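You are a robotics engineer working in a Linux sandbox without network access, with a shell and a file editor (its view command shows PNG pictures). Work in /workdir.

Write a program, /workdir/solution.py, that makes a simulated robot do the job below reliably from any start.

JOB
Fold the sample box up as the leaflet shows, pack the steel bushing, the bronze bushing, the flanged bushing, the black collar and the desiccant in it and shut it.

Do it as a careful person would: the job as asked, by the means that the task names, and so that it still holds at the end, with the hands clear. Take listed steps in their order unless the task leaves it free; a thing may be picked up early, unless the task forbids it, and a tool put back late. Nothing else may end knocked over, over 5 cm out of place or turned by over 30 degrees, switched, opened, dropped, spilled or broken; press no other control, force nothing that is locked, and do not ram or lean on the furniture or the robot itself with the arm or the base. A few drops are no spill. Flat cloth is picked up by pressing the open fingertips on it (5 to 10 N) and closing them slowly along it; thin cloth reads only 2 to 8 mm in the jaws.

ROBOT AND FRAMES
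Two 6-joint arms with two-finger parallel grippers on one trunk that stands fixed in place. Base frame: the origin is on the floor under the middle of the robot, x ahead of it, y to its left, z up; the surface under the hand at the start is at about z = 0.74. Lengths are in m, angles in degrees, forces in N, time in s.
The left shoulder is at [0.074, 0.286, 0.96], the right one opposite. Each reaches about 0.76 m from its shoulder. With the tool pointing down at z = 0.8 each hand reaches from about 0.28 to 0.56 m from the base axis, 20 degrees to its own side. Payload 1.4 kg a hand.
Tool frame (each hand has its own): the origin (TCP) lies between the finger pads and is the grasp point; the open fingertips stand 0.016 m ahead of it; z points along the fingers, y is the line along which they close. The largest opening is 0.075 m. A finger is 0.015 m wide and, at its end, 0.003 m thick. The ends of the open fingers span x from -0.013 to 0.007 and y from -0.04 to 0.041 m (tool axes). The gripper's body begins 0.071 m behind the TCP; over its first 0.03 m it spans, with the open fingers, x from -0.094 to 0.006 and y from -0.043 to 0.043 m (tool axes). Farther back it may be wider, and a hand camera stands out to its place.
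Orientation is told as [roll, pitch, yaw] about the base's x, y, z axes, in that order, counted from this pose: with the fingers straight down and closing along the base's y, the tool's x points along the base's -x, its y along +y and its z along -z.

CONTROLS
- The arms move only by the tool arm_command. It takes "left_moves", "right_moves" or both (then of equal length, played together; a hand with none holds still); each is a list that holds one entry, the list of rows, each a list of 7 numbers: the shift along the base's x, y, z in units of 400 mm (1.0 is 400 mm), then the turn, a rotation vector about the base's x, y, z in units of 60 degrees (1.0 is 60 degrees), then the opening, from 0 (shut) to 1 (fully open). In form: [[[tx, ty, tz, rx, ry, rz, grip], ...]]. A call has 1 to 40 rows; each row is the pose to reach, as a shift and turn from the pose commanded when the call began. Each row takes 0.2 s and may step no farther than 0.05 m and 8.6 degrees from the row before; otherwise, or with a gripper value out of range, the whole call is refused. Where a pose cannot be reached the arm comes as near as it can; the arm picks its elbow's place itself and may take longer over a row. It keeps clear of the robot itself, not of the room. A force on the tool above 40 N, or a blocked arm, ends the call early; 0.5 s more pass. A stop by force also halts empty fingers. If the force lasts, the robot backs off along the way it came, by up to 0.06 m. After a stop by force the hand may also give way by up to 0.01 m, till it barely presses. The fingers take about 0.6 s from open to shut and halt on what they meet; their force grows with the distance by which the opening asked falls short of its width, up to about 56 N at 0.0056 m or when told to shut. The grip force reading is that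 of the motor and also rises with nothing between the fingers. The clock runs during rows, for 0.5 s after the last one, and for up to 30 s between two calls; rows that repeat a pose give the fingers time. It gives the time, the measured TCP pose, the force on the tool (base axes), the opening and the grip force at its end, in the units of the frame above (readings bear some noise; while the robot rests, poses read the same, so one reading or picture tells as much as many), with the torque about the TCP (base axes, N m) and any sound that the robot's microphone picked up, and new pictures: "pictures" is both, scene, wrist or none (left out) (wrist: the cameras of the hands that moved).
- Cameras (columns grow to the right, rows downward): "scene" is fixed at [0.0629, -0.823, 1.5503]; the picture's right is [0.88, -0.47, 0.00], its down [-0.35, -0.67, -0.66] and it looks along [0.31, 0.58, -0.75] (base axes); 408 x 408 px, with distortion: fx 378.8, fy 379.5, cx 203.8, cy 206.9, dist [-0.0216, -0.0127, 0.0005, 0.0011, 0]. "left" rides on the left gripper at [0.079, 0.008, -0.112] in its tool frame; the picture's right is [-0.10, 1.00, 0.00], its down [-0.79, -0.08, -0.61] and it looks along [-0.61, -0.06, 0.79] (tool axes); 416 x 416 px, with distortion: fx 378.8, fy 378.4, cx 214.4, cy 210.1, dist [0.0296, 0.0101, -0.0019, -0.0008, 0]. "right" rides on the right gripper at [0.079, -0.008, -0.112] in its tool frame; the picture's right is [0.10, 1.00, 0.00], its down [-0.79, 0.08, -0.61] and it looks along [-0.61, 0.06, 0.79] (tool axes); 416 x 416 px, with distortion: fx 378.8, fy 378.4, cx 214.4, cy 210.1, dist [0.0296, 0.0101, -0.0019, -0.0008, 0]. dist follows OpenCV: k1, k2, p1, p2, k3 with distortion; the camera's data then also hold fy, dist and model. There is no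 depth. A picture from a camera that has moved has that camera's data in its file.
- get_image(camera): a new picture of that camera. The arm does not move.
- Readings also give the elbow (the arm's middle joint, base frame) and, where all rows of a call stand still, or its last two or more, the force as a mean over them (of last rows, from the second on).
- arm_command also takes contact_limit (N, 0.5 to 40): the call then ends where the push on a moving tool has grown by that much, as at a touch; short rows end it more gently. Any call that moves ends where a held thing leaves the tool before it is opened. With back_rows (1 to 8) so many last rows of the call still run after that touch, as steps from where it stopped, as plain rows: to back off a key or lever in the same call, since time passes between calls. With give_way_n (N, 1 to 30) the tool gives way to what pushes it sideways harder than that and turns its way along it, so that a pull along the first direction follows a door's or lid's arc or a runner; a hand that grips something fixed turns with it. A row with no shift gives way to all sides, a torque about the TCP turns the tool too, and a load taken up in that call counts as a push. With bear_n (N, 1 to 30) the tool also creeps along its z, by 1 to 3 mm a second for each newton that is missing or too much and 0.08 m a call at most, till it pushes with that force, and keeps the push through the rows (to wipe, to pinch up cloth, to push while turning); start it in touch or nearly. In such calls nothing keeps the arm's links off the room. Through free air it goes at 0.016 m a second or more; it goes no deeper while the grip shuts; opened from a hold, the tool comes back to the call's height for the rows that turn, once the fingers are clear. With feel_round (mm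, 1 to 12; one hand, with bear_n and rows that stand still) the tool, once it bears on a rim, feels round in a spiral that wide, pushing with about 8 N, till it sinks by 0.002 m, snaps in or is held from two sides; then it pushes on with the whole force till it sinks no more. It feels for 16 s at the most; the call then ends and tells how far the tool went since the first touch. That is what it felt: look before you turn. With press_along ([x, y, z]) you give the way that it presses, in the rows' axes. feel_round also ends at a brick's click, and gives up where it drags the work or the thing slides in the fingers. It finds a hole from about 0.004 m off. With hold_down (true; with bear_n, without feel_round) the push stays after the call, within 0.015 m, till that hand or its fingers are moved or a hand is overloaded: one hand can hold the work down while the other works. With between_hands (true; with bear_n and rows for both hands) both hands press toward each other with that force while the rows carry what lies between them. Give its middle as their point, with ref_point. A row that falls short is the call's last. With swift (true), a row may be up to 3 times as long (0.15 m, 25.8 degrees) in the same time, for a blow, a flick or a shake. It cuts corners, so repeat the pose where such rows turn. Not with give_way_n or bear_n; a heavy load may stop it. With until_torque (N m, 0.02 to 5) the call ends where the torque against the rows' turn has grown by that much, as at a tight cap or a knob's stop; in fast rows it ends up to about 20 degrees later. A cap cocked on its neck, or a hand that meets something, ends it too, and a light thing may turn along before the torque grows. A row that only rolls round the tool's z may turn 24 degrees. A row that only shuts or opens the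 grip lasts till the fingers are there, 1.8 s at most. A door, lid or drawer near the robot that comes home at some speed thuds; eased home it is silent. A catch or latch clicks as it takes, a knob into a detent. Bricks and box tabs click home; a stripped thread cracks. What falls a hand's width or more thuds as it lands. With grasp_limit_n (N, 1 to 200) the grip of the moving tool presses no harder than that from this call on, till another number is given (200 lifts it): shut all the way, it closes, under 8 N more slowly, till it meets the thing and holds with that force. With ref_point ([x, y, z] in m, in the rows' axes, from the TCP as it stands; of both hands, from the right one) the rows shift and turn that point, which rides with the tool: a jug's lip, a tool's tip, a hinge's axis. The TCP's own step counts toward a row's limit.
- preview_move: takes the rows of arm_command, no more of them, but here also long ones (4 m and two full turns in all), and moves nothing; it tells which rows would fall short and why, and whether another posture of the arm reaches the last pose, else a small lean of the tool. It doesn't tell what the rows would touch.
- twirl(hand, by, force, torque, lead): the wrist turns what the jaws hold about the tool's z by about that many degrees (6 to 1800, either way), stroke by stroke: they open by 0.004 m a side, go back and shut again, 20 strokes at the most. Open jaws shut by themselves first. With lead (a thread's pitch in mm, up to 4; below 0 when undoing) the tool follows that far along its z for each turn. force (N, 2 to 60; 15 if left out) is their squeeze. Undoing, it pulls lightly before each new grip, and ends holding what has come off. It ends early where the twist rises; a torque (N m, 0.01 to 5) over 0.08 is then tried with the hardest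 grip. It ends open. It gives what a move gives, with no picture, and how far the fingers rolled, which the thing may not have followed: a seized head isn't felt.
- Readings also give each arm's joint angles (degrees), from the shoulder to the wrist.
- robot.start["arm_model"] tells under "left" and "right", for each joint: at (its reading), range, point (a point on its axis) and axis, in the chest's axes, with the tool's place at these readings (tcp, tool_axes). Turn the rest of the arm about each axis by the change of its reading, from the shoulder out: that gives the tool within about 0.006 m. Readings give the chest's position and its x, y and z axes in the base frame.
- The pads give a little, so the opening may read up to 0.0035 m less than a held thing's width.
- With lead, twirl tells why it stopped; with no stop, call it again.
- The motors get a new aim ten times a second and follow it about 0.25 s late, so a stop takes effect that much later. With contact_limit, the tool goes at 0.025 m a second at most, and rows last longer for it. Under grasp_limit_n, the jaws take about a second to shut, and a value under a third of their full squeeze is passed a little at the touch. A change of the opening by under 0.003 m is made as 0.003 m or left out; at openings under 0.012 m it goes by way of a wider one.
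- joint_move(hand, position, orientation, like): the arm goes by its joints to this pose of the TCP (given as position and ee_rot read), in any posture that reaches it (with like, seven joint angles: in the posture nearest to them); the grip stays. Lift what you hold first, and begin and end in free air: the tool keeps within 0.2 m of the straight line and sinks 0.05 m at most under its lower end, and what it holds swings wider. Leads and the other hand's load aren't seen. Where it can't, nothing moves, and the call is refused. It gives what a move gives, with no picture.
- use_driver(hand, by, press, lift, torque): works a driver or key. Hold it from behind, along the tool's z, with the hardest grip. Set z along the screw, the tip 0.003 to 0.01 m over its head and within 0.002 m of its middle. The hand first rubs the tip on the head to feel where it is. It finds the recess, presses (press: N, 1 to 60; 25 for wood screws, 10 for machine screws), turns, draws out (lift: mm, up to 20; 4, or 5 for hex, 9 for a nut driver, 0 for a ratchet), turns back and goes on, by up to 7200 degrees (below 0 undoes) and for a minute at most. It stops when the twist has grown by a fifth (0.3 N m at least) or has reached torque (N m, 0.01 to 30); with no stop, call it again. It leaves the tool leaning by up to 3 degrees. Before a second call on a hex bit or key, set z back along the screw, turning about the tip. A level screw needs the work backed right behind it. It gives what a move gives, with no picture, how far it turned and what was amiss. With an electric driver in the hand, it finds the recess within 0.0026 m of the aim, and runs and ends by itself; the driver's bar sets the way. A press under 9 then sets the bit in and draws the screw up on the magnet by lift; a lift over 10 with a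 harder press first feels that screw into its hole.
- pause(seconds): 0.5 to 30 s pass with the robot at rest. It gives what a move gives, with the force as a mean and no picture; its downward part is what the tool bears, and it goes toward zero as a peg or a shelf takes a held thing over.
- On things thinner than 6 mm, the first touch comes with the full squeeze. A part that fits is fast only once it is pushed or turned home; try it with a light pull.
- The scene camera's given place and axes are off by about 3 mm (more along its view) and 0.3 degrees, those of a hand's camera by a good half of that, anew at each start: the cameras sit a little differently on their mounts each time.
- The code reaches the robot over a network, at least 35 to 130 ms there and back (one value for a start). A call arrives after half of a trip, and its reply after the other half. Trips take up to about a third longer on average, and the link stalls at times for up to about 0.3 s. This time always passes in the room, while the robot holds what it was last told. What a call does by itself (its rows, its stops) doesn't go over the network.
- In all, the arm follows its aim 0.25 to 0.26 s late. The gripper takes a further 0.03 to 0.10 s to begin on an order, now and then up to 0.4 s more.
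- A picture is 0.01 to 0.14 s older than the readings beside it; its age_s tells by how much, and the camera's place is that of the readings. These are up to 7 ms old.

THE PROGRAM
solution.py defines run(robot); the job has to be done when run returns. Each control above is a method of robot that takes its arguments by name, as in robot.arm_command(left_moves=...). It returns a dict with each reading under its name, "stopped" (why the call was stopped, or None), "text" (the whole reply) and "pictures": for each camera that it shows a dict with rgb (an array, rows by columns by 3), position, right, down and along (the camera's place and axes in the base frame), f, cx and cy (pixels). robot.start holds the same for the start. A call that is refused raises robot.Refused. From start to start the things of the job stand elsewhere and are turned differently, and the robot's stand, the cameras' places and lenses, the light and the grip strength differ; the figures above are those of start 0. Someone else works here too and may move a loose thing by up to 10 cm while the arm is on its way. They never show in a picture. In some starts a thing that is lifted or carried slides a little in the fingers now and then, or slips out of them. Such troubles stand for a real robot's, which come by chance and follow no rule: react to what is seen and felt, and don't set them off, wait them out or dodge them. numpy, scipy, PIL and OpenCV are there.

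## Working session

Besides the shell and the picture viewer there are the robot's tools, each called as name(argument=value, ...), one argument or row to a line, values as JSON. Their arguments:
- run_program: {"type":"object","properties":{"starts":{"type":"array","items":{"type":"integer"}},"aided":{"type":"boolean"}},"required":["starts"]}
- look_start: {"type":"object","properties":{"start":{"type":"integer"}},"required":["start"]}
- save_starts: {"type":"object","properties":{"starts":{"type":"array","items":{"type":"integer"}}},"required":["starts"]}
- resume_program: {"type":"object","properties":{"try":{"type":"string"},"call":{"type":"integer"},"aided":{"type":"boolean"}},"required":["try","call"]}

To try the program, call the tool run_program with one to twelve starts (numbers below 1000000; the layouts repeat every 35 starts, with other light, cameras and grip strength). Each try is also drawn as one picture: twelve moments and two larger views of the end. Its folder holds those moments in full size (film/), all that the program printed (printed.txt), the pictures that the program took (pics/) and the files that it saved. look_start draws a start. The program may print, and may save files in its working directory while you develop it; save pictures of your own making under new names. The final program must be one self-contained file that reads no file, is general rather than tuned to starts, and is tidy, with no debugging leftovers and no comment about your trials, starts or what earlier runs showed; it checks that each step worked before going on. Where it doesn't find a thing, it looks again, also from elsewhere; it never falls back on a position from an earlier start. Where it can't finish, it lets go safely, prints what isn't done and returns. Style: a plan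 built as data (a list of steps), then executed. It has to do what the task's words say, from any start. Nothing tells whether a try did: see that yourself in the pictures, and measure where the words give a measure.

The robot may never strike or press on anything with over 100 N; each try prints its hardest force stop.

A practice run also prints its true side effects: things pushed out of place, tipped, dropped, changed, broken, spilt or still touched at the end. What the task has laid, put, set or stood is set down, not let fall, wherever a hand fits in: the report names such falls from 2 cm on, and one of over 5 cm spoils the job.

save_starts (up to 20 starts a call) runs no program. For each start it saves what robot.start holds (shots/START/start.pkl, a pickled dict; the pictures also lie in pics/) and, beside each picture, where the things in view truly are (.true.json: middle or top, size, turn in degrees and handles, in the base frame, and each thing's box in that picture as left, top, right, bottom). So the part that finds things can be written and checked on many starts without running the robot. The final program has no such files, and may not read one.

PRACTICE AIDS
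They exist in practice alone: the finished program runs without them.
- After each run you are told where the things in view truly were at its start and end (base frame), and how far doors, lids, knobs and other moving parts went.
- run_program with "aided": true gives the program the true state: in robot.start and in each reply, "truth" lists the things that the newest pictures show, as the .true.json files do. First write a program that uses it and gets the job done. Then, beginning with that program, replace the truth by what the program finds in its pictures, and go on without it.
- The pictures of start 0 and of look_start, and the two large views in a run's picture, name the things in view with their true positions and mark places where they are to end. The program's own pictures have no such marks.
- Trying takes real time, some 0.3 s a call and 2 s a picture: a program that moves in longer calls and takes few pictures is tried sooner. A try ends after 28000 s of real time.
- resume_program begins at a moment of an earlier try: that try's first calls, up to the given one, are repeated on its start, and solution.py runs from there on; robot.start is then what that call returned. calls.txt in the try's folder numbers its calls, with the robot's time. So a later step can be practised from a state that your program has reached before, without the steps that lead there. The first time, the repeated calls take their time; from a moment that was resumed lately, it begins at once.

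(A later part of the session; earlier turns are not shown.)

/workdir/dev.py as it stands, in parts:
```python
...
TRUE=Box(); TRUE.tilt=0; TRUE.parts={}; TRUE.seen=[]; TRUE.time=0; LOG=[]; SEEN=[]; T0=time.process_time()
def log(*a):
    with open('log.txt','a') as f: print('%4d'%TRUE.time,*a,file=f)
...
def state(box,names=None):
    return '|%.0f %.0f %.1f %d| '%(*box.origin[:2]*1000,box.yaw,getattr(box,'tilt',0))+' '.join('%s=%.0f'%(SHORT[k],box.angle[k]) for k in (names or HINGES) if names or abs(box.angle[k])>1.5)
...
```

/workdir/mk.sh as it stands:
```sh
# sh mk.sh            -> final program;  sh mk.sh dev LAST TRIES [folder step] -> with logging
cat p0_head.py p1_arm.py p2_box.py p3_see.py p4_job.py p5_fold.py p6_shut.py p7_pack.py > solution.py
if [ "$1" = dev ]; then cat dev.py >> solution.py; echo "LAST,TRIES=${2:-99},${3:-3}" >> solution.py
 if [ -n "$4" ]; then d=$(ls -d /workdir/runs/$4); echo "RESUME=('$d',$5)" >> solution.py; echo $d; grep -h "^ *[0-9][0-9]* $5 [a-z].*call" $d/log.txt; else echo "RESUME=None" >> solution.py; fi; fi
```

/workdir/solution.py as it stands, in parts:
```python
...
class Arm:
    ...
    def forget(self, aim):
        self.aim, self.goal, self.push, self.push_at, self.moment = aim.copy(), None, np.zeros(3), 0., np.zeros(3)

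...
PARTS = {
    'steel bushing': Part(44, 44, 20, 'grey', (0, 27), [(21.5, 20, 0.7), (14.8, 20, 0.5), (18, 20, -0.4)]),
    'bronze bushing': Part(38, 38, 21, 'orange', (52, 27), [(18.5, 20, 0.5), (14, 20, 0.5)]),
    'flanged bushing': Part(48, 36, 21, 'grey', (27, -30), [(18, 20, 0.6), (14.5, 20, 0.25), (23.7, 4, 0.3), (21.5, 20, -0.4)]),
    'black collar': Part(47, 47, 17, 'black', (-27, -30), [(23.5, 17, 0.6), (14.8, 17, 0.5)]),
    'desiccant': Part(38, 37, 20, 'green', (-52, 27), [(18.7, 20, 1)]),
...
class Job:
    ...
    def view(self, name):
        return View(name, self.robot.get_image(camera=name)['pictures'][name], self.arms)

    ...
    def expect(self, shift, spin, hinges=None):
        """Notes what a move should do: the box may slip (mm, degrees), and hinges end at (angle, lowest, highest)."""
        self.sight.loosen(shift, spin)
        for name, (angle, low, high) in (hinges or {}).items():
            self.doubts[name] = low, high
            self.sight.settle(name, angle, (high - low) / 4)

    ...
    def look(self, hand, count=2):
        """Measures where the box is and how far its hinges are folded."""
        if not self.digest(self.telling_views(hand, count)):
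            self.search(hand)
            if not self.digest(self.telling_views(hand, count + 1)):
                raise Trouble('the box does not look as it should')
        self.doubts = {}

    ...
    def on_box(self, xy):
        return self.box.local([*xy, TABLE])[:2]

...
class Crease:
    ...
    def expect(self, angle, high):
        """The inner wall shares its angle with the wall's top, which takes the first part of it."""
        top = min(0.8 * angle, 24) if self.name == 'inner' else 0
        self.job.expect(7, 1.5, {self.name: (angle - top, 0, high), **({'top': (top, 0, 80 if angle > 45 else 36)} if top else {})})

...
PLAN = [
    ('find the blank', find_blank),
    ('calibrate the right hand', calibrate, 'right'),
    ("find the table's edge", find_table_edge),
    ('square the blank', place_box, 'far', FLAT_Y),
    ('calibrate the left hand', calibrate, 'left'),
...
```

```bash
cd /workdir && cat p1_arm.py; cat dev.py
```

```text
# ---------------------------------------------------------------- arms

LAG = np.radians([0.3, 1.25, 0.7, 0.9, 0.7, 0.7])      # friction keeps a joint this far behind its aim
PLAY = np.radians([0.15, 0.04, 0.04, 0.07, 0.1, 0.06])  # backlash between motor and link
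HOME = np.radians([0, 32, 70, 78, 90, 0])              # in this posture the TCP is about where it is read, whatever the offsets
STIFF = np.array([80, 80, 80, 10, 10, 10.])            # N m per radian
STRAIGHT = np.radians(17)                              # the elbow's reading with the arm stretched out
MAX_LEAD = 0.09                                        # m; an aim much farther ahead counts as a blocked arm
HULL = MM * np.array([(x, y, z) for x in (-94, 6) for y in (-43, 43) for z in (-87, -117)]
                     + [(x, y, z) for x, z in ((62, -138), (98, -113), (112, -133), (75, -160)) for y in (-25, 25)])


class Arm:
    """Kinematics of one arm. Poses are those of the point between the fingertips."""
    JOINTS = [0, 1, 3, 4, 5, 6]

    def __init__(self, start, hand):
        model, chest = start['arm_model'][hand], np.array(start['chest position'])
        pick = lambda key: np.array(model[key])[self.JOINTS]
        self.hand = hand
        self.zero, self.range = np.radians(pick('at')), np.radians(pick('range'))
        self.range[2, 0] = STRAIGHT
        self.points = pick('point') + chest
        self.axes = np.array([unit(a) for a in pick('axis')])
        self.tcp = np.array(model['tcp']) + chest
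        self.tool = Rot.from_matrix(np.array(model['tool_axes']).T).as_matrix()
        self.home, _, points, axes = self.chain(HOME)
        self.levers = np.cross(axes, self.home - points)
        self.calibrate(np.zeros(6), NONE)
        self.q, self.side = self.zero.copy(), np.zeros(6)
        self.read(start)
        self.grip = self.width
        self.forget(self.q)

    def calibrate(self, offset, stray):
        self.offset, self.shift = offset.copy(), stray + self.home - self.chain(HOME + offset)[0]

    def forget(self, aim):
        self.aim, self.goal, self.push, self.push_at, self.moment = aim.copy(), None, np.zeros(3), 0., np.zeros(3)

    def chain(self, q):
        """TCP, tool axes, and each joint's point and axis."""
        R, t, points, axes = np.eye(3), np.zeros(3), [], []
        for p, a, d in zip(self.points, self.axes, q - self.zero):
            points.append(R @ p + t)
            axes.append(R @ a)
            Q = about(a, d)
            t, R = t + R @ (p - Q @ p), R @ Q
        return R @ self.tcp + t, R @ self.tool, np.array(points), np.array(axes)

    def solve(self, tcp, R, q):
        """Joint angles near q for a TCP pose, and what is left of the error."""
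        for _ in range(40):
            p, Q, points, axes = self.chain(q)
            e = np.r_[tcp - p, 0.2 * rotvec(R @ Q.T)]
            if np.linalg.norm(e) < 1e-5:
                break
            J = np.vstack([np.cross(axes, p - points).T, 0.2 * axes.T])
            d = np.linalg.solve(J.T @ J + 1e-5 * np.eye(6), J.T @ e)
            q = np.clip(q + d * min(1, 0.4 / np.abs(d).max()), *self.range.T)
        return q, np.linalg.norm(e)

    def spine(self, q):
        """Points along the arm's links and its hand."""
        tcp, _, points, _ = self.chain(q)
        knots = [*points[[0, 2, 3, 5]], tcp]
        return np.vstack([np.linspace(a, b, 8) for a, b in zip(knots, knots[1:])])

    def true_chain(self, q):
        tcp, R, points, axes = self.chain(q)
        return tcp + self.shift, R, points + self.shift, axes

    def true_solve(self, p, R, q):
        return self.solve(p - R @ TIP - self.shift, R, q)

    def read(self, reply):
        get = lambda key: reply[f'{self.hand}_{key}']
        self.readings = np.array(get('joint angles'))
        q = self.solve(np.array(get('position')), from_rpy(get('ee_rot')), np.radians(self.readings[self.JOINTS]))[0]
        self.side = np.clip(self.side + (q - self.q) / np.radians(0.3), -1, 1)
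        self.q, self.width, self.force = q, get('grip_width') / MM, np.array(get('contact_force'))

    def bias(self, q):
        """True minus read joint angles: the offsets and the wrist's sag under its own weight."""
        p, R, P, A = self.chain(q)
        moment = np.cross(6.9 * (p + R @ [-0.04, 0, -0.10] - P[3]) + 3.9 * (P[5] - P[3]) + 2.2 * (P[4] - P[3]), -Z)
        return self.offset + np.radians(0.6) * (A[3] @ moment) * np.eye(6)[3]

    def true_q(self):
        return self.q + self.bias(self.q) - PLAY * self.side

    def pose(self):
        p, R = self.true_chain(self.true_q())[:2]
        return p + R @ TIP, R

    def bearing(self, p):
        return angle_of(*(p[:2] - self.points[0][:2]))

    def seed(self, p):
        """An elbow-up posture facing p."""
        return np.radians([self.bearing(p) * self.axes[0][2], 50, 70, 60, 90, 0])

    def posture(self, w):
        return self.true_solve(w['p'], w['R'], self.seed(w['p']))[0]

    def reach(self, poses):
        """How many of the poses the arm can pass through, clear of its limits, its mount and the table."""
        q = self.seed(poses[0]['p'])
        for n, w in enumerate(poses):
            q, miss = self.true_solve(w['p'], w['R'], q)
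            read = q - self.offset
            margin = np.minimum(read - self.range[:, 0], self.range[:, 1] - read).min()
            wrist = np.linalg.norm((self.chain(q)[2][3] - self.points[0])[:2])
            low = (w['p'] + HULL @ w['R'].T)[:, 2].min()
            if miss > MM or margin < np.radians(4) or wrist < 0.215 or low < TABLE + 0.008:
                return n
        return len(poses)

    def plan(self, way, step, twist):
        """Joint aims for way points. The aims lead by the friction lag and by the give that yields the push asked for."""
        p, R = self.goal or self.pose()
        grip, push, at, moment = self.grip, self.push, self.push_at, self.moment
        q = self.true_solve(p, R, self.true_q())[0]
        read, side, rows = q - self.bias(q), self.side.copy(), []
        for number, w in enumerate(way):
            p1, R1, grip1 = np.array(w.get('p', p), float), w.get('R', R), w.get('grip', grip)
            push1, at1, moment1 = np.array(w.get('push', push), float), w.get('at', at), np.array(w.get('moment', moment), float)
            d = rotvec(R1 @ R.T)
            n = int(np.ceil(max(w.get('rows', 1), np.linalg.norm(p1 - p) / step, np.degrees(np.linalg.norm(d)) / twist)))
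            for f in np.arange(1, n + 1) / n:
                pk, Rk = p + (p1 - p) * f, Rot.from_rotvec(d * f).as_matrix() @ R
                q, miss = self.true_solve(pk, Rk, q)
                if miss > 2 * MM and not w.get('rough'):
                    raise Trouble(f'the {self.hand} arm does not reach {pk.round(3)}')
                last, read = read, q - self.bias(q)
                side = np.clip(side + (read - last) / np.radians(0.1), -1, 1)
                points, axes = self.true_chain(q)[2:]
                torque = np.cross(axes, pk + Rk[:, 1] * (at + (at1 - at) * f) * MM - points) @ (push + (push1 - push) * f)
                give = (torque + axes @ (moment + (moment1 - moment) * f)) / STIFF
                give /= max(1, np.linalg.norm(give @ np.cross(axes, pk - Rk @ TIP - points)) / MAX_LEAD)
                rows.append((read + (LAG + PLAY) * side + give, grip + (grip1 - grip) * f if w.get('ramp') else grip1, number))
            p, R, grip, push, at, moment = p1, R1, grip1, push1, at1, moment1
        self.goal, self.push, self.push_at, self.moment, self.wanted = (p, R), push, at, moment, read
        return rows

    def trim(self):
        """An aim that takes out what is left between the wanted and the read joint angles."""
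        e, lead = self.wanted + PLAY * self.side - self.q, self.aim - self.q
        nudge = np.where(lead * e > 0, self.aim + e, self.q + e + LAG * np.sign(e))
        return [(np.where(np.abs(e) > np.radians(0.12), nudge, self.q + 0.5 * lead), self.grip, 0)] * 2


class Hand:
    """Moves one arm of the robot through way points: dicts of p, R, grip (mm), push (N), at (mm along the jaws), rows."""

    def __init__(self, job, name):
        self.job, self.robot, self.name = job, job.robot, name
        self.arm, self.adrift = Arm(job.robot.start, name), True

    def send(self, rows, **options):
        arm, fine, q0 = self.arm, [], self.arm.aim
        for q, grip, number in rows:
            q = np.clip(q, arm.range[:, 0] + 0.01, arm.range[:, 1] - 0.01)
            (p0, R0), (p1, R1) = arm.chain(q0)[:2], arm.chain(q)[:2]
            n = int(max(np.linalg.norm(p1 - p0) / 0.045, np.degrees(np.linalg.norm(rotvec(R1 @ R0.T))) / 8)) + 1
            fine += [(q0 + (q - q0) * k / n, grip, number) for k in range(1, n + 1)]
            q0 = q
        for i in range(0, len(fine), 40):
            p0, R0 = arm.chain(arm.aim)[:2]
            moves = []
            for q, grip, _ in fine[i:i + 40]:
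                p, R = arm.chain(q)[:2]
                moves.append([*((p - p0) / 0.4).tolist(), *(np.degrees(rotvec(R @ R0.T)) / 60).tolist(),
                              float(np.clip(grip / OPEN, 0, 1))])
            arm.aim, arm.grip = q, grip
            reply = self.job.take(self.robot.arm_command(**{self.name + '_moves': [moves]}, **options))
            cut = reply['stopped'] or next((reply[k] for k in reply if 'reach' in k), None)
            if cut:
                arm.forget(arm.q)
                self.adrift = True
                if reply['stopped']:
                    for other in self.job.hands.values():
                        other.resume()
                row = re.search(r'row (\d+)', str(cut))
                last = min(i + int(row[1]) if row else i + 1, len(fine)) - 1
                if 'would meet' in str(cut):
                    self.send(fine[max(0, last - 4):max(0, last - 1)][::-1])
                raise Stopped(cut, fine[last][2])

    def resume(self):
        """A stop makes both hands let off; one that was bearing on something takes that up again."""
        arm = self.arm
        arm.aim, self.adrift = arm.q.copy(), True
        if arm.push.any():
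            self.move(dict(rows=3))

    def move(self, *way, settle=0, within=0, step=0.03, twist=6, **options):
        """Goes through the way points, then trims the pose up to settle times while it is not within so many mm."""
        rows = self.arm.plan(way, step, twist)
        self.send(rows + rows[-1:] * (3 if settle else 0), **options)
        for _ in range(settle):
            if np.linalg.norm(self.arm.pose()[0] - self.arm.goal[0]) > within * MM:
                self.send(self.arm.trim())

    def persist(self, *way, **options):
        """A move at the card that goes on where the card slides off the fingers, and after a single jolt."""
        arm, full, jolts = self.arm, [], 0
        state = dict(self.here(), grip=arm.grip, push=arm.push, at=arm.push_at, moment=arm.moment)
        for w in way:
            state.update({key: w[key] for key in state if key in w})
            full.append({**w, **state})
        for _ in range(5):
            try:
                return self.move(*full, **options)
            except Stopped as stop:
                jolts += 'held thing' not in str(stop)
                if jolts > 1:
                    raise
                full = full[stop.way_point:]

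    def bear(self, w, force, at=0):
        """Touches down gently at the way point, then presses down with that force."""
        self.persist(dict(w, rows=3), dict(push=-4 * Z, at=at, rows=4), dict(push=-force * Z, rows=3))

    def anchor(self):
        """Makes the commanded pose known again, by a small absolute move."""
        arm = self.arm
        p, R = arm.chain(arm.q)[:2]
        p = p + 5 * MM * Z
        with contextlib.suppress(self.robot.Refused):
            self.job.take(self.robot.joint_move(hand=self.name, position=p.tolist(), orientation=to_rpy(R).tolist(),
                                                like=arm.readings.tolist()))
            arm.forget(arm.solve(p, R, arm.q)[0])
            self.adrift = False

    def here(self):
        return dict(zip('pR', self.arm.goal or self.arm.pose()))

    def travel(self, w, height=60, settle=0):
        """Goes to a way point by the joints, at least so high (mm) and as much higher as it takes to pass over everything."""
        arm, start, grip = self.arm, self.here(), w.get('grip', self.arm.grip)
        q0, q1, path = arm.true_q(), arm.posture(w), []
        for f in np.linspace(0, 1, int(np.abs(q1 - q0).max() / 0.08) + 2)[1:-1]:
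            p, R = arm.true_chain(q0 + (q1 - q0) * f)[:2]
            path.append(dict(p=p + R @ TIP, R=R, grip=grip, rough=True))
        path = [dict(start, push=NONE, moment=NONE, rough=True), *path, dict(p=w['p'], R=w['R'], grip=grip, rough=True)]
        for level in TABLE + np.arange(height, 280, 15) * MM:
            way = [above(v, max(0, level - v['p'][2]) / MM) for v in path]
            if all(self.job.room(v, max(grip, arm.width)) > 11 for v in way[1:-1]):
                break
        if self.adrift:
            self.move(way[0])
            self.anchor()
        self.move(*way, w, step=0.04, twist=7.5, settle=settle)

    def choose(self, options, poses):
        """The first of the options with which the most of its poses are in reach, and how many these are."""
        best = -1, None
        for option in options:
            way = poses(option)
            n = self.arm.reach(way)
            if n > best[0]:
                best = n, option
            if n == len(way):
                break
        return best[::-1]

    def jaws(self, width, force=None):
        """Opens or shuts the fingers where the hand stands, till they rest."""
        options = dict(grasp_limit_n=force) if force else {}
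        for _ in range(4):
            before = self.arm.width
            try:
                self.send([(self.arm.aim, width, 0)], **options)
            except Stopped as stop:
                if 'short by' not in str(stop):
                    raise
            if abs(self.arm.width - before) < 1.5 or abs(self.arm.width - width) < 3.5:
                break

    def pinch(self, force, low, high, what):
        self.jaws(0, force)
        if not low < self.arm.width < high:
            raise Trouble(f'the {self.name} hand has missed the {what}')

    def wait(self, seconds):
        self.job.take(self.robot.pause(seconds=seconds))



# ================================================================ DEV ONLY
import pickle, time, traceback, os
np.set_printoptions(precision=1,suppress=True,linewidth=200)
TN={'right side':'near side','left side':'far side','right front ear':'near front ear','left front ear':'far front ear','right back ear':'near back ear','left back ear':'far back ear','front wall':'front','wall top':'top','inner wall':'inner','back wall':'back','lid':'lid','right lid wing':'near wing','left lid wing':'far wing','lid flap':'flap'}
SHORT={'near side':'ns','far side':'fs','near front ear':'nfe','far front ear':'ffe','near back ear':'nbe','far back ear':'fbe','front':'fr','top':'top','inner':'in','back':'bk','lid':'lid','near wing':'nw','far wing':'fw','flap':'fl'}
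TRUE=Box(); TRUE.tilt=0; TRUE.parts={}; TRUE.seen=[]; TRUE.time=0; LOG=[]; SEEN=[]; T0=time.process_time()
def log(*a):
    with open('log.txt','a') as f: print('%4d'%TRUE.time,*a,file=f)
def truth_into(box,things):
    d={x['name']:x for x in things or []}; box.seen=[]
    box.parts.update({n:(np.array(d[n]['centre']),d[n].get('tilt')) for n in PARTS if n in d})
    for k,v in TN.items():
        if 'sample box '+k in d: box.angle[v]=d['sample box '+k]['now']; box.seen.append(v)
    if 'sample box' not in d: return
    box.tilt=d['sample box']['tilt']; A=[[0,0]];B=[d['sample box']['centre'][:2]]
    for k,v in {'back wall':[0,-.0816],'front wall':[0,.0816],'right side':[-.0965,0],'left side':[.0965,0]}.items():
        if 'sample box '+k in d: A.append(v);B.append(d['sample box '+k]['pivot'][:2])
    A=np.array(A)@[1,1j];B=np.array(B)@[1,1j]
    r=np.sum((B-B.mean())*np.conj(A-A.mean())) if len(A)>2 else np.exp(1j*np.radians(d['sample box']['yaw']-180))
    r/=abs(r); t=B.mean()-r*A.mean(); box.origin=np.array([t.real,t.imag,TABLE]); box.yaw=np.degrees(np.angle(r))
def state(box,names=None):
    return '|%.0f %.0f %.1f %d| '%(*box.origin[:2]*1000,box.yaw,getattr(box,'tilt',0))+' '.join('%s=%.0f'%(SHORT[k],box.angle[k]) for k in (names or HINGES) if names or abs(box.angle[k])>1.5)
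class Spy:
    def __init__(s,robot): s.r,s.start,s.Refused,s.n=robot,robot.start,robot.Refused,0
    def __getattr__(s,name):
        def call(**k):
            s.n+=1; r=getattr(s.r,name)(**k); TRUE.time=r.get('time_s',TRUE.time); truth_into(TRUE,r.get('truth'))
            if r.get('heard'): log('  heard',r['heard'])
            cut=r.get('stopped') or next((r[x] for x in r if 'reach' in x),None)
            if cut: log('  cut',[f.name for f in traceback.extract_stack()[-6:-3]],str(cut)[:150])
            if name=='arm_command':
                h='left' if 'left_moves' in k else 'right'; job=s.job; b=TRUE if 'truth' in r else job.box
                with open('trace.txt','a') as f: print(s.n,'%.0f'%TRUE.time,h[0],'/'.join('%s:%d'%(x.name,x.lineno) for x in [y for y in traceback.extract_stack()[-7:-2] if y.name not in('move','persist','send','attempt','f','run','fold_up')][-2:]),job.box.local(np.array(r[h+'_position'])).round().astype(int),'w%.1f g%.0f'%(r[h+'_grip_width']*1000,r[h+'_grasp_force']),np.round(r[h+'_contact_force']).astype(int),state(b),file=f)
            return r
        return call
_digest,_spot,_attempt,_view,_choose=Job.digest,Job.spot_parts,attempt,Job.view,Hand.choose
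def dev_view(job,name):
    pic=job.robot.get_image(camera=name)['pictures'][name]; v=View(name,pic,job.arms)
    v.record=(name,dict(pic,rgb=cv2.imencode('.png',pic['rgb'])[1]),{h:(a.q.copy(),a.side.copy(),a.width) for h,a in job.arms.items()}); return v
def dev_digest(job,views):
    x,cov,doubts=job.sight.get(),job.sight.cov.copy(),dict(job.doubts); got=[]; up=job.sight.update
    job.sight.update=lambda *a:got.append(up(*a)) or got[0]
    ok=_digest(job,views); del job.sight.update; b=job.box
    SEEN.append(dict(t=TRUE.time,x=x,cov=cov,doubts=doubts,views=[v.record for v in views],after=job.sight.get(),true=(TRUE.origin,TRUE.yaw,dict(TRUE.angle),list(TRUE.seen))))
    names=[n for n in HINGES if n in doubts or (n in TRUE.seen and abs(b.angle[n]-TRUE.angle[n])>3)] if len(views)>1 else []
    log('  see#%d'%(len(SEEN)-1),views[0].name[0]+str(len(views)),'mis%.2f'%got[0],'' if ok else 'REJECT','d%d,%d,%.1f'%(*((b.origin-TRUE.origin)[:2]*1000).round(),b.yaw-TRUE.yaw) if TRUE.seen else state(b,['lid']),
        *(['at %d,%d,%d'%(*TRUE.origin[:2]*1000,TRUE.yaw)] if names else []),*['%s=%.0f~%.0f/%.0f%s'%(SHORT[n],b.angle[n],np.degrees(np.sqrt(job.sight.cov.diagonal()[48+HINGES.index(n)])),TRUE.angle[n],'' if n in TRUE.seen else '?') for n in names])
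    return ok
def dev_spot(job,views,names,floor=TABLE):
    f=_spot(job,views,names,floor)
    SEEN.append(dict(t=TRUE.time,x=job.sight.get(),views=[v.record for v in views[-3:]],names=names,floor=floor,parts=dict(TRUE.parts)))
    log('  parts#%d'%(len(SEEN)-1),views[0].name[0]+str(len(views)),*['%s:%s'%(n[:5],'%d,%d'%tuple((f[n]-(TRUE.parts[n][0][:2] if n in TRUE.parts else 0))*1000) if n in f else '-') for n in names]); return f
_sp=Job.sight_part
def dev_sp(job,hand,name,xy,floor=0):
    v=job.view(hand.name); job.view=lambda n:v; f=_sp(job,hand,name,xy,floor); del job.view
    SEEN.append(dict(t=TRUE.time,x=job.sight.get(),views=[v.record],names=[name],floor=TABLE+floor*MM,parts=dict(TRUE.parts)))
    log('  part#%d'%(len(SEEN)-1),hand.name[0],name[:5],'-' if f is None else '%d,%d moved %d'%(*(f-(TRUE.parts[name][0][:2] if name in TRUE.parts else 0))*1000,np.linalg.norm(f-xy)*1000)); return f
Job.sight_part=dev_sp
def dev_choose(hand,options,poses):
    o,n=_choose(hand,options,poses); m=len(poses(o))
    if n<m: log('  reach',o,n,m)
    return o,n
Job.view,Job.digest,Job.spot_parts,Hand.choose=dev_view,dev_digest,dev_spot,dev_choose
_take=Job.take; JOINT=[]
def dev_take(job,reply):
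    r=_take(job,reply)
    JOINT.append((job.robot.n,[f.name for f in traceback.extract_stack()[-5:-1]],{h:dict(aim=a.aim.copy(),q=a.q.copy(),wanted=getattr(a,'wanted',a.q).copy(),side=a.side.copy(),push=a.push.copy(),tip=job.box.local(a.pose()[0]),goal=job.box.local(a.goal[0]) if a.goal else None,offset=a.offset.copy()) for h,a in job.arms.items()})); return r
Job.take=dev_take
def dump(job): return dict(adrift={h:a.adrift for h,a in job.hands.items()},arms={h:dict(a.__dict__) for h,a in job.arms.items()},box=dict(job.box.__dict__),errors=job.sight.errors,cov=job.sight.cov,true=dict(TRUE.__dict__),job={k:getattr(job,k) for k in('parts','doubts','heard','table_edge','packed')})
def run(robot):
    first=0; robot=Spy(robot)
    if RESUME:
        folder,first=RESUME; robot.start=pickle.load(open(folder+'/start.pkl','rb')); S=pickle.load(open(f'{folder}/state{first}.pkl','rb'))
    pickle.dump(robot.start,open('start.pkl','wb')); truth_into(TRUE,robot.start.get('truth')); job=robot.job=Job(robot)
    if RESUME:
        for h,a in job.arms.items(): a.__dict__.update(S['arms'][h]); job.hands[h].adrift=S.get('adrift',{}).get(h,True)
        job.box.__dict__.update(S['box']); job.sight.errors,job.sight.cov=S['errors'],S['cov']; job.__dict__.update(S['job']); TRUE.__dict__.update(S['true']); robot.n=S['n']
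    def logged(step):
        def f(job,*a):
            try: return step(job,*a)
            except (Trouble,robot.Refused) as e: log('  TROUBLE',str(e)[:200]); print('%d:'%number,str(e)[:90]); raise
        return f
    try:
        for number,(title,step,*arguments) in list(enumerate(PLAN))[first:LAST+1]:
            job.take(robot.pause(seconds=0.5)); pickle.dump(dict(dump(job),n=robot.n),open(f'state{number}.pkl','wb')); log(number,title,'call',robot.n,'edge %.3f'%job.table_edge if number==3 else '')
            g=globals(); wrapped=logged(step); keep=g[step.__name__]
            if step.__name__ in('find_blank','calibrate'): g[step.__name__]=wrapped
            trouble=_attempt(job,wrapped,arguments,TRIES); g[step.__name__]=keep
            if trouble: print('FAILED',number,title); break
        else:
            job.take(robot.pause(seconds=0.5)); pickle.dump(dict(dump(job),n=robot.n),open(f'state{number+1}.pkl','wb')); log(number+1,'end call',robot.n)
    finally:
        pickle.dump(SEEN,open('seen.pkl','wb')); pickle.dump(JOINT,open('joint.pkl','wb')); print('t%d cpu%d'%(TRUE.time,time.process_time()-T0),state(TRUE if TRUE.seen else job.box))
```

```bash
cd /workdir && sh mk.sh dev 99 3 && tail -3 solution.py
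```

```text
        pickle.dump(SEEN,open('seen.pkl','wb')); pickle.dump(JOINT,open('joint.pkl','wb')); print('t%d cpu%d'%(TRUE.time,time.process_time()-T0),state(TRUE if TRUE.seen else job.box))
LAST,TRIES=99,3
RESUME=None
```

run_program(
  starts=[116,121,120],
  aided=true,
)

```text
start 116: the program ran to its end; ended at 2653 s after 1007 calls; force stops 0; side effects: none; picture: runs/117_start116/film.png
truly, at the start (base frame, m): sample box middle [0.531, -0.161, 0.741], turned 155.0 degrees; steel bushing middle [0.471, 0.097, 0.75], turned -82.0 degrees; sample box inside top [0.53, -0.162, 0.743], turned 155.0 degrees; bronze bushing middle [0.39, 0.154, 0.75], turned 129.0 degrees; flanged bushing middle [0.341, 0.305, 0.75], turned -50.0 degrees; black collar middle [0.58, 0.149, 0.748], turned -77.0 degrees; desiccant middle [0.545, 0.313, 0.75], turned -36.0 degrees; sample box right side middle [0.421, -0.111, 0.741], turned to 0.0 degrees (shut 90.0, open 0.0); sample box right back ear middle [0.378, -0.206, 0.741], turned to 0.0 degrees (shut 90.0, open 0.0); sample box right front ear middle [0.467, -0.013, 0.741], turned to -0.0 degrees (shut 90.0, open 0.0); sample box right lid wing middle [0.344, -0.304, 0.741], turned to 0.0 degrees (shut 90.0, open 0.0); sample box back wall middle [0.487, -0.256, 0.741], turned to -0.0 degrees (shut 90.0, open 0.0); sample box front wall middle [0.575, -0.065, 0.741], turned to -0.0 degrees (shut 90.0, open 0.0); sample box wall top middle [0.586, -0.041, 0.741], turned to -0.0 degrees (shut 90.0, open 0.0); sample box inner wall middle [0.597, -0.017, 0.741], turned to 0.0 degrees (shut 90.0, open 0.0); sample box lid middle [0.445, -0.347, 0.741], turned to 0.0 degrees (shut 90.0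, open 0.0)
truly, at the end (base frame, m): sample box middle [0.385, -0.22, 0.741], turned 176.0 degrees; steel bushing middle [0.386, -0.196, 0.753], turned -148.0 degrees; bronze bushing middle [0.433, -0.199, 0.753], turned 86.0 degrees; flanged bushing middle [0.405, -0.254, 0.753], turned -161.0 degrees; desiccant middle [0.334, -0.192, 0.753], turned 178.0 degrees; sample box right back ear middle [0.31, -0.293, 0.765], turned to 89.5 degrees (shut 90.0, open 0.0); sample box back wall middle [0.38, -0.302, 0.765], turned to 88.5 degrees (shut 90.0, open 0.0); sample box lid middle [0.385, -0.226, 0.785], turned to 94.0 degrees (shut 90.0, open 0.0); sample box right lid wing middle [0.292, -0.218, 0.767], turned to 87.7 degrees (shut 90.0, open 0.0); sample box right side middle [0.289, -0.214, 0.765], turned to 89.6 degrees (shut 90.0, open 0.0); sample box left side middle [0.482, -0.226, 0.765], turned to 89.6 degrees (shut 90.0, open 0.0); sample box wall top middle [0.39, -0.141, 0.788], turned to 92.3 degrees (shut 90.0, open 0.0); sample box inner wall middle [0.39, -0.145, 0.765], turned to 86.8 degrees (shut 90.0, open 0.0); sample box front wall middle [0.39, -0.138, 0.765], turned to 89.4 degrees (shut 90.0, open 0.0)
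truly, parts that move: sample box right side turns from 90 (shut) to 0 (open) degrees: 0 at the start, 0 to 143.4 on the way, 89.6 at the end; sample box right back ear turns from 90 (shut) to 0 (open) degrees: 0 at the start, -20.6 to 138.2 on the way, 89.5 at the end; sample box right front ear turns from 90 (shut) to 0 (open) degrees: -0 at the start, -20.6 to 139 on the way, 89.6 at the end; sample box right lid wing turns from 90 (shut) to 0 (open) degrees: 0 at the start, 0 to 144.7 on the way, 87.7 at the end; sample box back wall turns from 90 (shut) to 0 (open) degrees: -0 at the start, -0.5 to 90.4 on the way, 88.5 at the end; sample box front wall turns from 90 (shut) to 0 (open) degrees: -0 at the start, -0.9 to 90.1 on the way, 89.4 at the end; sample box wall top turns from 90 (shut) to 0 (open) degrees: -0 at the start, -0 to 97.6 on the way, 92.3 at the end; sample box inner wall turns from 90 (shut) to 0 (open) degrees: 0 at the start, -1.1 to 107.1 on the way, 86.8 at the end
t2652 cpu57 |385 -220 -3.6 0| fr=89 top=92 in=87 bk=88 lid=94 fl=86 ns=90 nfe=90 nbe=90 nw=88 fs=90 ffe=90 fbe=90 fw=88

start 121: the program ran to its end; ended at 192 s after 72 calls; force stops 0; side effects: none; picture: runs/117_start121/film.png
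truly, at the start (base frame, m): sample box middle [0.337, -0.189, 0.741], turned 179.0 degrees; steel bushing middle [0.428, 0.284, 0.75], turned -171.0 degrees; sample box inside top [0.337, -0.19, 0.743], turned 179.0 degrees; bronze bushing middle [0.444, 0.173, 0.75], turned 56.0 degrees; flanged bushing middle [0.572, 0.204, 0.75], turned -171.0 degrees; black collar middle [0.274, 0.128, 0.748], turned -134.0 degrees; desiccant middle [0.453, 0.041, 0.75], turned 62.0 degrees; sample box right front ear middle [0.219, -0.079, 0.741], turned to -0.0 degrees (shut 90.0, open 0.0); sample box wall top middle [0.34, -0.057, 0.741], turned to -0.0 degrees (shut 90.0, open 0.0); sample box front wall middle [0.339, -0.083, 0.741], turned to -0.0 degrees (shut 90.0, open 0.0); sample box inner wall middle [0.34, -0.03, 0.741], turned to 0.0 degrees (shut 90.0, open 0.0); sample box right side middle [0.217, -0.186, 0.741], turned to 0.0 degrees (shut 90.0, open 0.0); sample box left front ear middle [0.459, -0.084, 0.741], turned to -0.0 degrees (shut 90.0, open 0.0); sample box left side middle [0.457, -0.191, 0.741], turned to 0.0 degrees (shut 90.0, open 0.0); sample box right back ear middle [0.214, -0.291, 0.741], turned to 0.0 degrees (shut 90.0, open 0.0); sample box back wall middle [0.334, -0.294, 0.741], turned to -0.0 degrees (shut 90.0, open 0.0)
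truly, at the end (base frame, m): sample box middle [0.337, -0.189, 0.741], turned 179.0 degrees; steel bushing middle [0.428, 0.284, 0.75], turned -171.0 degrees; sample box inside top [0.337, -0.19, 0.743], turned 179.0 degrees; bronze bushing middle [0.444, 0.173, 0.75], turned 56.0 degrees; flanged bushing middle [0.572, 0.204, 0.75], turned -171.0 degrees; black collar middle [0.274, 0.128, 0.748], turned -134.0 degrees; desiccant middle [0.453, 0.041, 0.75], turned 62.0 degrees; sample box lid middle [0.332, -0.394, 0.741], turned to 0.0 degrees (shut 90.0, open 0.0); sample box right lid wing middle [0.222, -0.394, 0.741], turned to 0.0 degrees (shut 90.0, open 0.0); sample box lid flap middle [0.33, -0.489, 0.741], turned to 0.0 degrees (shut 90.0, open 0.0); sample box back wall middle [0.334, -0.294, 0.741], turned to -0.0 degrees (shut 90.0, open 0.0); sample box left lid wing middle [0.442, -0.4, 0.741], turned to 0.0 degrees (shut 90.0, open 0.0); sample box right back ear middle [0.214, -0.291, 0.741], turned to 0.0 degrees (shut 90.0, open 0.0); sample box left back ear middle [0.454, -0.296, 0.741], turned to 0.0 degrees (shut 90.0, open 0.0); sample box right side middle [0.217, -0.186, 0.741], turned to 0.0 degrees (shut 90.0, open 0.0); sample box left side middle [0.457, -0.191, 0.741], turned to 0.0 degrees (shut 90.0, open 0.0)
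truly, parts that move: sample box right front ear turns from 90 (shut) to 0 (open) degrees: -0 at the start, -0 to -0 on the way, -0 at the end; sample box wall top turns from 90 (shut) to 0 (open) degrees: -0 at the start, -0 to -0 on the way, -0 at the end; sample box front wall turns from 90 (shut) to 0 (open) degrees: -0 at the start, -0 to -0 on the way, -0 at the end; sample box inner wall turns from 90 (shut) to 0 (open) degrees: 0 at the start, 0 to 0 on the way, 0 at the end; sample box right side turns from 90 (shut) to 0 (open) degrees: 0 at the start, 0 to 0 on the way, 0 at the end; sample box left front ear turns from 90 (shut) to 0 (open) degrees: -0 at the start, -0 to -0 on the way, -0 at the end; sample box left side turns from 90 (shut) to 0 (open) degrees: 0 at the start, 0 to 0 on the way, 0 at the end; sample box right back ear turns from 90 (shut) to 0 (open) degrees: 0 at the start, 0 to 0 on the way, 0 at the end
1: row 19 (row 19: the arm would meet the robot's body; short by 0.011 m and 1.0 degrees)
1: row 19 (row 19: the arm would meet the robot's body; short by 0.011 m and 1.0 degrees)
1: row 19 (row 19: the arm would meet the robot's body; short by 0.011 m and 1.0 degrees)
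FAILED 1 calibrate the right hand
t191 cpu6 |337 -189 -1.4 0|

start 120: the program ran to its end; ended at 2766 s after 1065 calls; force stops 0; side effects: none; picture: runs/117_start120/film.png
truly, at the start (base frame, m): sample box middle [0.491, -0.295, 0.741], turned -167.0 degrees; steel bushing middle [0.58, 0.079, 0.75], turned -155.0 degrees; sample box inside top [0.491, -0.296, 0.743], turned -167.0 degrees; bronze bushing middle [0.476, 0.153, 0.75], turned 168.0 degrees; flanged bushing middle [0.598, 0.161, 0.75], turned 44.0 degrees; black collar middle [0.391, 0.211, 0.748], turned 35.0 degrees; desiccant middle [0.405, 0.057, 0.75], turned 128.0 degrees; sample box right front ear middle [0.35, -0.216, 0.741], turned to -0.0 degrees (shut 90.0, open 0.0); sample box inner wall middle [0.456, -0.14, 0.741], turned to 0.0 degrees (shut 90.0, open 0.0); sample box wall top middle [0.462, -0.166, 0.741], turned to -0.0 degrees (shut 90.0, open 0.0); sample box front wall middle [0.468, -0.192, 0.741], turned to -0.0 degrees (shut 90.0, open 0.0); sample box right side middle [0.373, -0.321, 0.741], turned to 0.0 degrees (shut 90.0, open 0.0); sample box left front ear middle [0.584, -0.164, 0.741], turned to -0.0 degrees (shut 90.0, open 0.0); sample box right back ear middle [0.396, -0.423, 0.741], turned to 0.0 degrees (shut 90.0, open 0.0); sample box left side middle [0.608, -0.269, 0.741], turned to 0.0 degrees (shut 90.0, open 0.0); sample box back wall middle [0.514, -0.398, 0.741], turned to -0.0 degrees (shut 90.0, open 0.0)
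truly, at the end (base frame, m): sample box middle [0.406, -0.225, 0.741], turned 176.0 degrees; steel bushing middle [0.406, -0.201, 0.753], turned 135.0 degrees; sample box inside top [0.406, -0.227, 0.743], turned 176.0 degrees; bronze bushing middle [0.459, -0.204, 0.753], turned 95.0 degrees; flanged bushing middle [0.428, -0.254, 0.753], turned -49.0 degrees; black collar middle [0.374, -0.253, 0.751], turned -26.0 degrees; sample box right back ear middle [0.331, -0.298, 0.765], turned to 90.3 degrees (shut 90.0, open 0.0); sample box back wall middle [0.401, -0.307, 0.765], turned to 88.8 degrees (shut 90.0, open 0.0); sample box right lid wing middle [0.313, -0.223, 0.767], turned to 87.7 degrees (shut 90.0, open 0.0); sample box lid middle [0.405, -0.231, 0.785], turned to 93.7 degrees (shut 90.0, open 0.0); sample box right side middle [0.309, -0.219, 0.765], turned to 89.6 degrees (shut 90.0, open 0.0); sample box left side middle [0.502, -0.231, 0.765], turned to 89.6 degrees (shut 90.0, open 0.0); sample box wall top middle [0.411, -0.147, 0.789], turned to 82.2 degrees (shut 90.0, open 0.0); sample box inner wall middle [0.411, -0.15, 0.766], turned to 96.9 degrees (shut 90.0, open 0.0); sample box front wall middle [0.411, -0.143, 0.765], turned to 89.4 degrees (shut 90.0, open 0.0)
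truly, parts that move: sample box right front ear turns from 90 (shut) to 0 (open) degrees: -0 at the start, -19.8 to 139.6 on the way, 89.6 at the end; sample box inner wall turns from 90 (shut) to 0 (open) degrees: 0 at the start, -1 to 121.9 on the way, 96.9 at the end; sample box wall top turns from 90 (shut) to 0 (open) degrees: -0 at the start, -0.1 to 85.3 on the way, 82.2 at the end; sample box front wall turns from 90 (shut) to 0 (open) degrees: -0 at the start, -1.4 to 90.6 on the way, 89.4 at the end; sample box right side turns from 90 (shut) to 0 (open) degrees: 0 at the start, 0 to 143.1 on the way, 89.6 at the end; sample box left front ear turns from 90 (shut) to 0 (open) degrees: -0 at the start, -22.7 to 138.8 on the way, 89.8 at the end; sample box right back ear turns from 90 (shut) to 0 (open) degrees: 0 at the start, -19.8 to 138.4 on the way, 90.3 at the end; sample box left side turns from 90 (shut) to 0 (open) degrees: 0 at the start, 0 to 145.8 on the way, 89.6 at the end
t2765 cpu58 |406 -225 -3.6 0| fr=89 top=82 in=97 bk=89 lid=94 fl=86 ns=90 nfe=90 nbe=90 nw=88 fs=90 ffe=90 fbe=90 fw=88
```

```bash
cd /workdir && for d in runs/117_start116 runs/117_start120 runs/114_* runs/113_* runs/112_*; do [ -f $d/log.txt ] || continue; echo "$(basename $d) $(awk '/ 15 fold up the near wing/,/ 19 press the/' $d/log.txt | grep -o 'nw=[^ ]*\|fw=[^ ]*\| 1[5-9] [a-z]' | tr '\n' ' ' | sed 's/nw=//g; s/fw=/f/g; s/  */ /g')"; done | cut -c1-260
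```

```text
117_start116  15 f 15~2/17 48~1/49 83~1/82 85~2/84 87~1/86? 16 f 17 f f8~1/6 f21~2/20 f85~1/86? 18 r 19 p 
117_start120  15 f 16~2/18 43~2/49 68~1/67 89~1/87 16 f 17 f f6~1/4? f22~2/21? f86~1/86 18 r 19 p 
114_start31  15 f 16~2/17 48~1/49 87~1/84 16 f 17 f f2~1/0 f7~1/6 f20~2/19? f86~1/86? 18 r 19 p 
114_start37  15 f 15~2/17? 48~1/49? 85~1/85 85~2/85? 16 f 17 f f7~1/6 f22~2/21 f86~1/86 18 r 19 p 
114_start39 
114_start40  15 f 12~1/14 47~1/49 83~1/81 89~1/87 16 f 17 f f5~1/4? f22~2/22 f86~1/86? 18 r 19 p 
114_start45  15 f 15~1/17 46~2/48 79~1/77 88~1/86 16 f 17 f f5~1/3 f21~2/20 f86~1/86? 18 r 19 p 
114_start46  15 f 15~2/15 48~1/49 84~1/83 86~2/84 16 f 17 f f8~1/7 f22~2/21? f86~1/86? 18 r 19 p 
114_start47  15 f 15~2/17? 48~1/49? 85~2/84? 87~2/86? 16 f 17 f f8~1/7? f22~2/21 f86~1/86? 18 r 19 p 
114_start53  15 f 10~2/11 41~1/41? 68~2/68 85~1/84? 90~1/89? 85~2/85? 16 f 17 f f8~1/6? f21~2/20 f86~1/86? 18 r 19 p 
114_start68  15 f 16~2/17? 48~1/49? 86~1/85 16 f 17 f f4~1/2 f20~2/20? f86~1/86? 18 r 19 p 
114_start69  15 f 17~2/18 46~1/47 86~1/84 16 f 17 f f7~1/6? f23~2/22? f86~1/86? 18 r 19 p 
113_start69 
112_start69 
```

```bash
cd /workdir && grep -n "class Sight" -A175 p3_see.py | sed -n 1,175p
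```

```text
230:class Sight:
231-    """One running estimate: for each camera its arm's joint offsets and shift and its mount; then the box's pose and hinges."""
232-    FIRST, BOX, FOLDS = {'left': 0, 'right': 15, 'scene': 30}, 45, 48
233-    JITTER = np.radians([0.08, 0.08, 0.08, 0.15, 0.15, 0.2])
234-    TOLERANCE = np.radians(np.r_[([0.5] * 6 + [0.12] * 6 + [0.4] * 3) * 2, [90] * 15, 0.12, 0.12, 0.5, [1] * len(HINGES)])
235-
236-    def __init__(self, arms, box):
237-        self.arms, self.box = arms, box
238-        hand = np.r_[np.radians([0.7, 0.6, 0.9, 2.5, 2.5, 3]), [0.0015] * 3, [0.0025] * 3, np.radians([0.25] * 3)]
239-        scene = np.r_[[1e-6] * 9, [0.005] * 3, np.radians([0.35] * 3)]
240-        self.cov = np.diag(np.r_[hand, hand, scene, [1e-4] * 3, np.radians([0.2] * len(HINGES))] ** 2)
241-        self.errors = np.zeros(self.BOX)
242-
243-    def get(self):
244-        box = self.box
245-        return np.r_[self.errors, box.origin[:2], np.radians([box.yaw] + [box.angle[name] for name in HINGES])]
246-
247-    def set(self, x):
248-        self.errors, pose, folds = np.split(x.copy(), [self.BOX, self.FOLDS])
249-        for name, arm in self.arms.items():
250-            arm.calibrate(*np.split(x[self.FIRST[name]:][:9], [6]))
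251-        self.box.origin, self.box.yaw = np.array([*pose[:2], TABLE]), np.degrees(pose[2])
252-        self.box.angle = dict(zip(HINGES, np.degrees(folds)))
253-
254-    def place(self, view):
255-        first = self.FIRST[view.name]
256-        return view.place(self.errors[first + 9:first + 15])
257-
258-    def loosen(self, shift, spin):
259-        """The box may have moved so far (mm, degrees), and its folds may have crept."""
260-        creep = [0.05 + abs(self.box.angle[name]) / 300 for name in HINGES]
261-        drift = np.radians(([0.02] * 6 + [0] * 9) * 2 + [0] * 15)
262-        self.cov += np.diag(np.r_[drift, shift * MM, shift * MM, np.radians([spin] + creep)] ** 2)
263-
264-    def settle(self, name, angle, spread):
265-        """A hinge's angle is known from elsewhere, to within so many degrees."""
266-        k, self.box.angle[name] = self.FOLDS + HINGES.index(name), angle
267-        self.cov[k] = self.cov[:, k] = 0
268-        self.cov[k, k] = np.radians(spread) ** 2
269-
270-    def box_twists(self, frames):
271-        """For each panel, its motion with the box's pose and with each hinge."""
272-        twists = {'base': np.zeros((3 + len(HINGES), 6))}
273-        twists['base'][:3] = [[*X, 0, 0, 0], [*Y, 0, 0, 0], [*np.cross(self.box.origin, Z), *Z]]
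274-        for k, name in enumerate(HINGES):
275-            parent, hinge, way, _ = PANELS[name]
276-            R, t = frames[parent]
277-            axis, point = R @ np.cross([*way, 0], Z), R @ np.array([*hinge, CARD / 2]) * MM + t
278-            twists[name] = twists[parent].copy()
279-            twists[name][3 + k] = [*np.cross(point, axis), *axis]
280-        return np.array([twists[name] for name in PANELS])
281-
282-    def jacobian(self, view, twists, panels, points, normals):
283-        """How the outline's points move across their edges with the estimate, and with the play of the view's own arm."""
284-        wrench, first = view.wrench(points, normals), self.FIRST[view.name]
285-        J, own = np.zeros((len(points), len(self.cov))), -wrench @ self.place(view).T
286-        J[:, first:first + 15] = own[:, :15]
287-        J[:, self.BOX:] = np.einsum('nkj,nj->nk', twists[panels], wrench)
288-        return J, own[:, 15:]
289-
290-    def best_views(self, views, count):
291-        """Which of these imagined pictures would together settle the most doubt."""
292-        frames, gains, chosen = self.box.frames(), [], []
293-        twists, known = self.box_twists(frames), np.linalg.inv(self.cov)
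294-        for view in views:
295-            self.place(view)
296-            J, play = (part / 3 for part in self.jacobian(view, twists, *view.outline(frames, 12)))
297-            gains.append(J.T @ J - J.T @ play @ np.linalg.solve(play.T @ play + np.diag(self.JITTER ** -2), play.T @ J))
298-        for _ in range(min(count, len(views))):
299-            doubt = lambda k: np.inf if k in chosen else np.linalg.inv(known + gains[k]).diagonal() @ self.TOLERANCE ** -2
300-            chosen.append(min(range(len(views)), key=doubt))
301-            known += gains[chosen[-1]]
302-        return chosen
303-
304-    def fit(self, views, reaches=(36, 24, 14, 8, 5, 3, 3)):
305-        """Fits the box's outline to the pictures, from coarse to fine; gives the covariance that results."""
306-        prior, n = self.get(), len(self.cov)
307-        weight = np.diag(np.r_[np.zeros(n), np.tile(self.JITTER ** -2, len(views))])
308-        weight[:n, :n] = np.linalg.inv(self.cov)
309-        x = np.zeros(len(weight))
310-        for reach in reaches:
311-            frames = self.box.frames()
312-            twists, rows, shifts = self.box_twists(frames), [], []
313-            for k, view in enumerate(views):
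314-                view.jitter = x[n + 6 * k:][:6]
315-                self.place(view)
316-                *outline, shift = view.edges(frames, reach)
317-                J = np.zeros((len(shift), len(x)))
318-                J[:, :n], J[:, n + 6 * k:n + 6 * k + 6] = self.jacobian(view, twists, *outline)
319-                rows.append(J)
320-                shifts.append(shift)
321-            J, shift, step = np.vstack(rows), np.concatenate(shifts), np.zeros(len(x))
322-            for scale in reach * np.array([1, 0.5, 0.3, 0.25]):
323-                w = 1 / (1 + ((shift - J @ step) / scale) ** 2) / (2 + reach / 3) ** 2
324-                total = (J.T * w) @ J + weight
325-                step = np.linalg.solve(total, (J.T * w) @ shift - weight @ x)
326-            x = x + step
327-            self.set(prior + x[:n])
328-        for k, view in enumerate(views):
329-            view.jitter = x[n + 6 * k:][:6]
330-            self.place(view)
331-        return np.linalg.inv(total)[:n, :n]
332-
333-    def misfit(self, views, **angles):
334-        """The pixels in which the box's shape and the pictures disagree, as a share of those it covers."""
335-        frames, wrong, covered = self.box.frames(**angles), 0, 1
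336-        for view in views:
337-            shape = view.shape(frames)
338-            wrong += np.sum(np.maximum(view.evidence * (1 - 2. * shape), 0))
339-            covered += view.covered
340-        return wrong / covered
341-
342-    def weigh(self, views):
343-        """Prepares the pictures for misfit, from where the box is taken to be."""
344-        frames = self.box.frames()
345-        for view in views:
346-            shape = view.shape(frames)
347-            view.evidence = view.card(shape) * cv2.dilate(shape, np.ones((101, 101), np.uint8))
348-            view.covered = np.sum(shape & view.free)
349-
350-    def update(self, views, ranges=None):
351-        """Takes in new pictures. For the hinges in ranges, all angles in between are tried. Gives the misfit."""
352-        prior, cov = self.get(), self.fit(views)
353-        self.weigh(views)
354-        misfit = self.misfit(views)
355-        for name, (low, high) in (ranges or {}).items():
356-            key = name.replace(' ', '_')
357-            other = min(np.arange(low, high + 1, 3), key=lambda a: self.misfit(views, **{key: a}))
358-            if abs(other - self.box.angle[name]) > 5:
359-                before = self.get()
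360-                prior[self.FOLDS + HINGES.index(name)] = np.radians(other)
361-                self.set(prior)
362-                again = self.fit(views)
363-                if self.misfit(views) < misfit - 0.002:
364-                    cov, misfit = again, self.misfit(views)
365-                else:
366-                    self.set(before)
367-        self.cov = cov
368-        return misfit
369-
370-    def find_fingertips(self, views):
371-        """The fingertips in the mean of a hand's pictures tell how its camera sits."""
372-        view, first = views[0], self.FIRST[views[0].name] + 9
373-        grey = np.mean([v.rgb.mean(2) for v in views], 0)
374-        for s in (-1, 1):
375-            camera = self.place(view)[9:15]
376-            points = view.on_hand([(3.5, s * view.width / 2, 0), (6, s * (view.width / 2 + 1), 0)])
377-            uv = view.project(points)
378-            u0, v0 = np.round(uv[1]).astype(int) - 18
379-            patch = grey[v0:v0 + 44, u0:u0 + 37]
380-            dark = patch < (np.percentile(patch, 5) + np.median(patch[:6])) / 2
381-            top = np.argmax(np.cumprod(dark[::-1].sum(1) > 1)[::-1])
382-            if 2 < top < 34:
383-                columns = np.flatnonzero(dark[top + 6])
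384-                found = [u0 + (columns[0] - 0.5 if s > 0 else columns[-1] + 0.5), v0 + top - 0.5]
385-                H = np.zeros((2, len(self.cov)))
386-                H[:, first:first + 6] = -view.wrench(points, np.eye(2)) @ camera.T
387-                gain = self.cov @ H.T @ np.linalg.inv(H @ self.cov @ H.T + np.eye(2))
388-                self.set(self.get() + gain @ (found - uv.diagonal()))
389-                self.cov -= gain @ H @ self.cov
390-
391-    def find_box(self, views, swing):
392-        """Puts the box, turned by up to swing, where its ground plan best matches the pictures; gives the match, 1 at best."""
393-        cell, box, best = 0.006, self.box, (0,)
394-        grid = np.stack(np.meshgrid(np.arange(-0.2, 1.2, cell), np.arange(-1, 0.8, cell), indexing='ij'), -1)
395-        seen, slabs = np.zeros(grid.shape[:2], np.float32), [slab - box.origin for slab in box.corners()]
396-        for view in views:
397-            self.place(view)
398-            uv = view.project(np.dstack([grid, np.full(seen.shape, TABLE)]))
399-            seen += lookup(view.card().astype(np.float32), uv) * view.shows(uv)
400-        for spin in range(-swing, swing, 4):
401-            shape = np.zeros((121, 121), np.uint8)
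402-            for slab in slabs:
403-                fill(shape, (slab @ turn(Z, spin).T)[:, 1::-1] / cell + 60)
404-            pattern = 2. * shape - cv2.dilate(shape, np.ones((9, 9), np.uint8))
```

```bash
cd /workdir && cat > x116.py <<'E'

_close=close_lid
def adopt(job):
    for h,a in job.arms.items(): a.forget(a.q); a.grip=a.width; job.hands[h].adrift=True
    for c in ('scene','right'): job.view(c); log('true',state(TRUE),TRUE.seen)
    job.box.origin,job.box.yaw,job.box.angle=TRUE.origin.copy(),TRUE.yaw,dict(TRUE.angle)
    job.packed={n:job.on_box(TRUE.parts[n][0][:2]) for n in PARTS}
    print(state(TRUE),TRUE.seen)
def close116(job):
    adopt(job)
    job.expect(3,1,{'near wing':(85,70,92),'far wing':(85,70,92)})
    job.look(job.right,3)
    print(state(TRUE),state(job.box))
    _close(job)
PLAN[26]=('shut the lid',close116)
E
sh mk.sh dev 26 1 117_start116 26; cat x116.py >> solution.py; sed -n 1015,1026p runs/116_start116/calls.txt; grep pause runs/116_start116/calls.txt | tr '\n' ';'
```

```text
/workdir/runs/117_start116
2565 26 shut the lid call 968 
1015 2722.9 s get_image
1016 2726.3 s arm_command
1017 2726.5 s get_image
1018 2732.0 s arm_command
1019 2732.0 s get_image
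1020 2738.5 s arm_command
1021 2738.5 s get_image
1022 2742.2 s arm_command
1023 2742.3 s get_image
1024 2747.5 s arm_command
1025 2748.9 s arm_command
1026 2754.8 s arm_command
112 282.6 s pause;132 338.1 s pause;147 391.4 s pause;164 451.2 s pause;217 609.9 s pause;234 671.0 s pause;249 720.5 s pause;280 799.5 s pause;309 860.0 s pause;324 901.1 s pause;343 958.5 s pause;370 1044.3 s pause;398 1130.8 s pause;413 1187.2 s pause;443 1267.9 s pause;460 1318.5 s pause;477 1372.5 s pause;556 1536.5 s pause;582 1616.0 s pause;598 1668.2 s pause;613 1717.4 s pause;631 1785.7 s pause;647 1847.2 s pause;668 1915.4 s pause;684 1981.8 s pause;699 2032.9 s pause;714 2086.0 s pause;752 2178.0 s pause;776 2253.6 s pause;791 2302.8 s pause;810 2360.8 s pause;827 2402.9 s pause;
```

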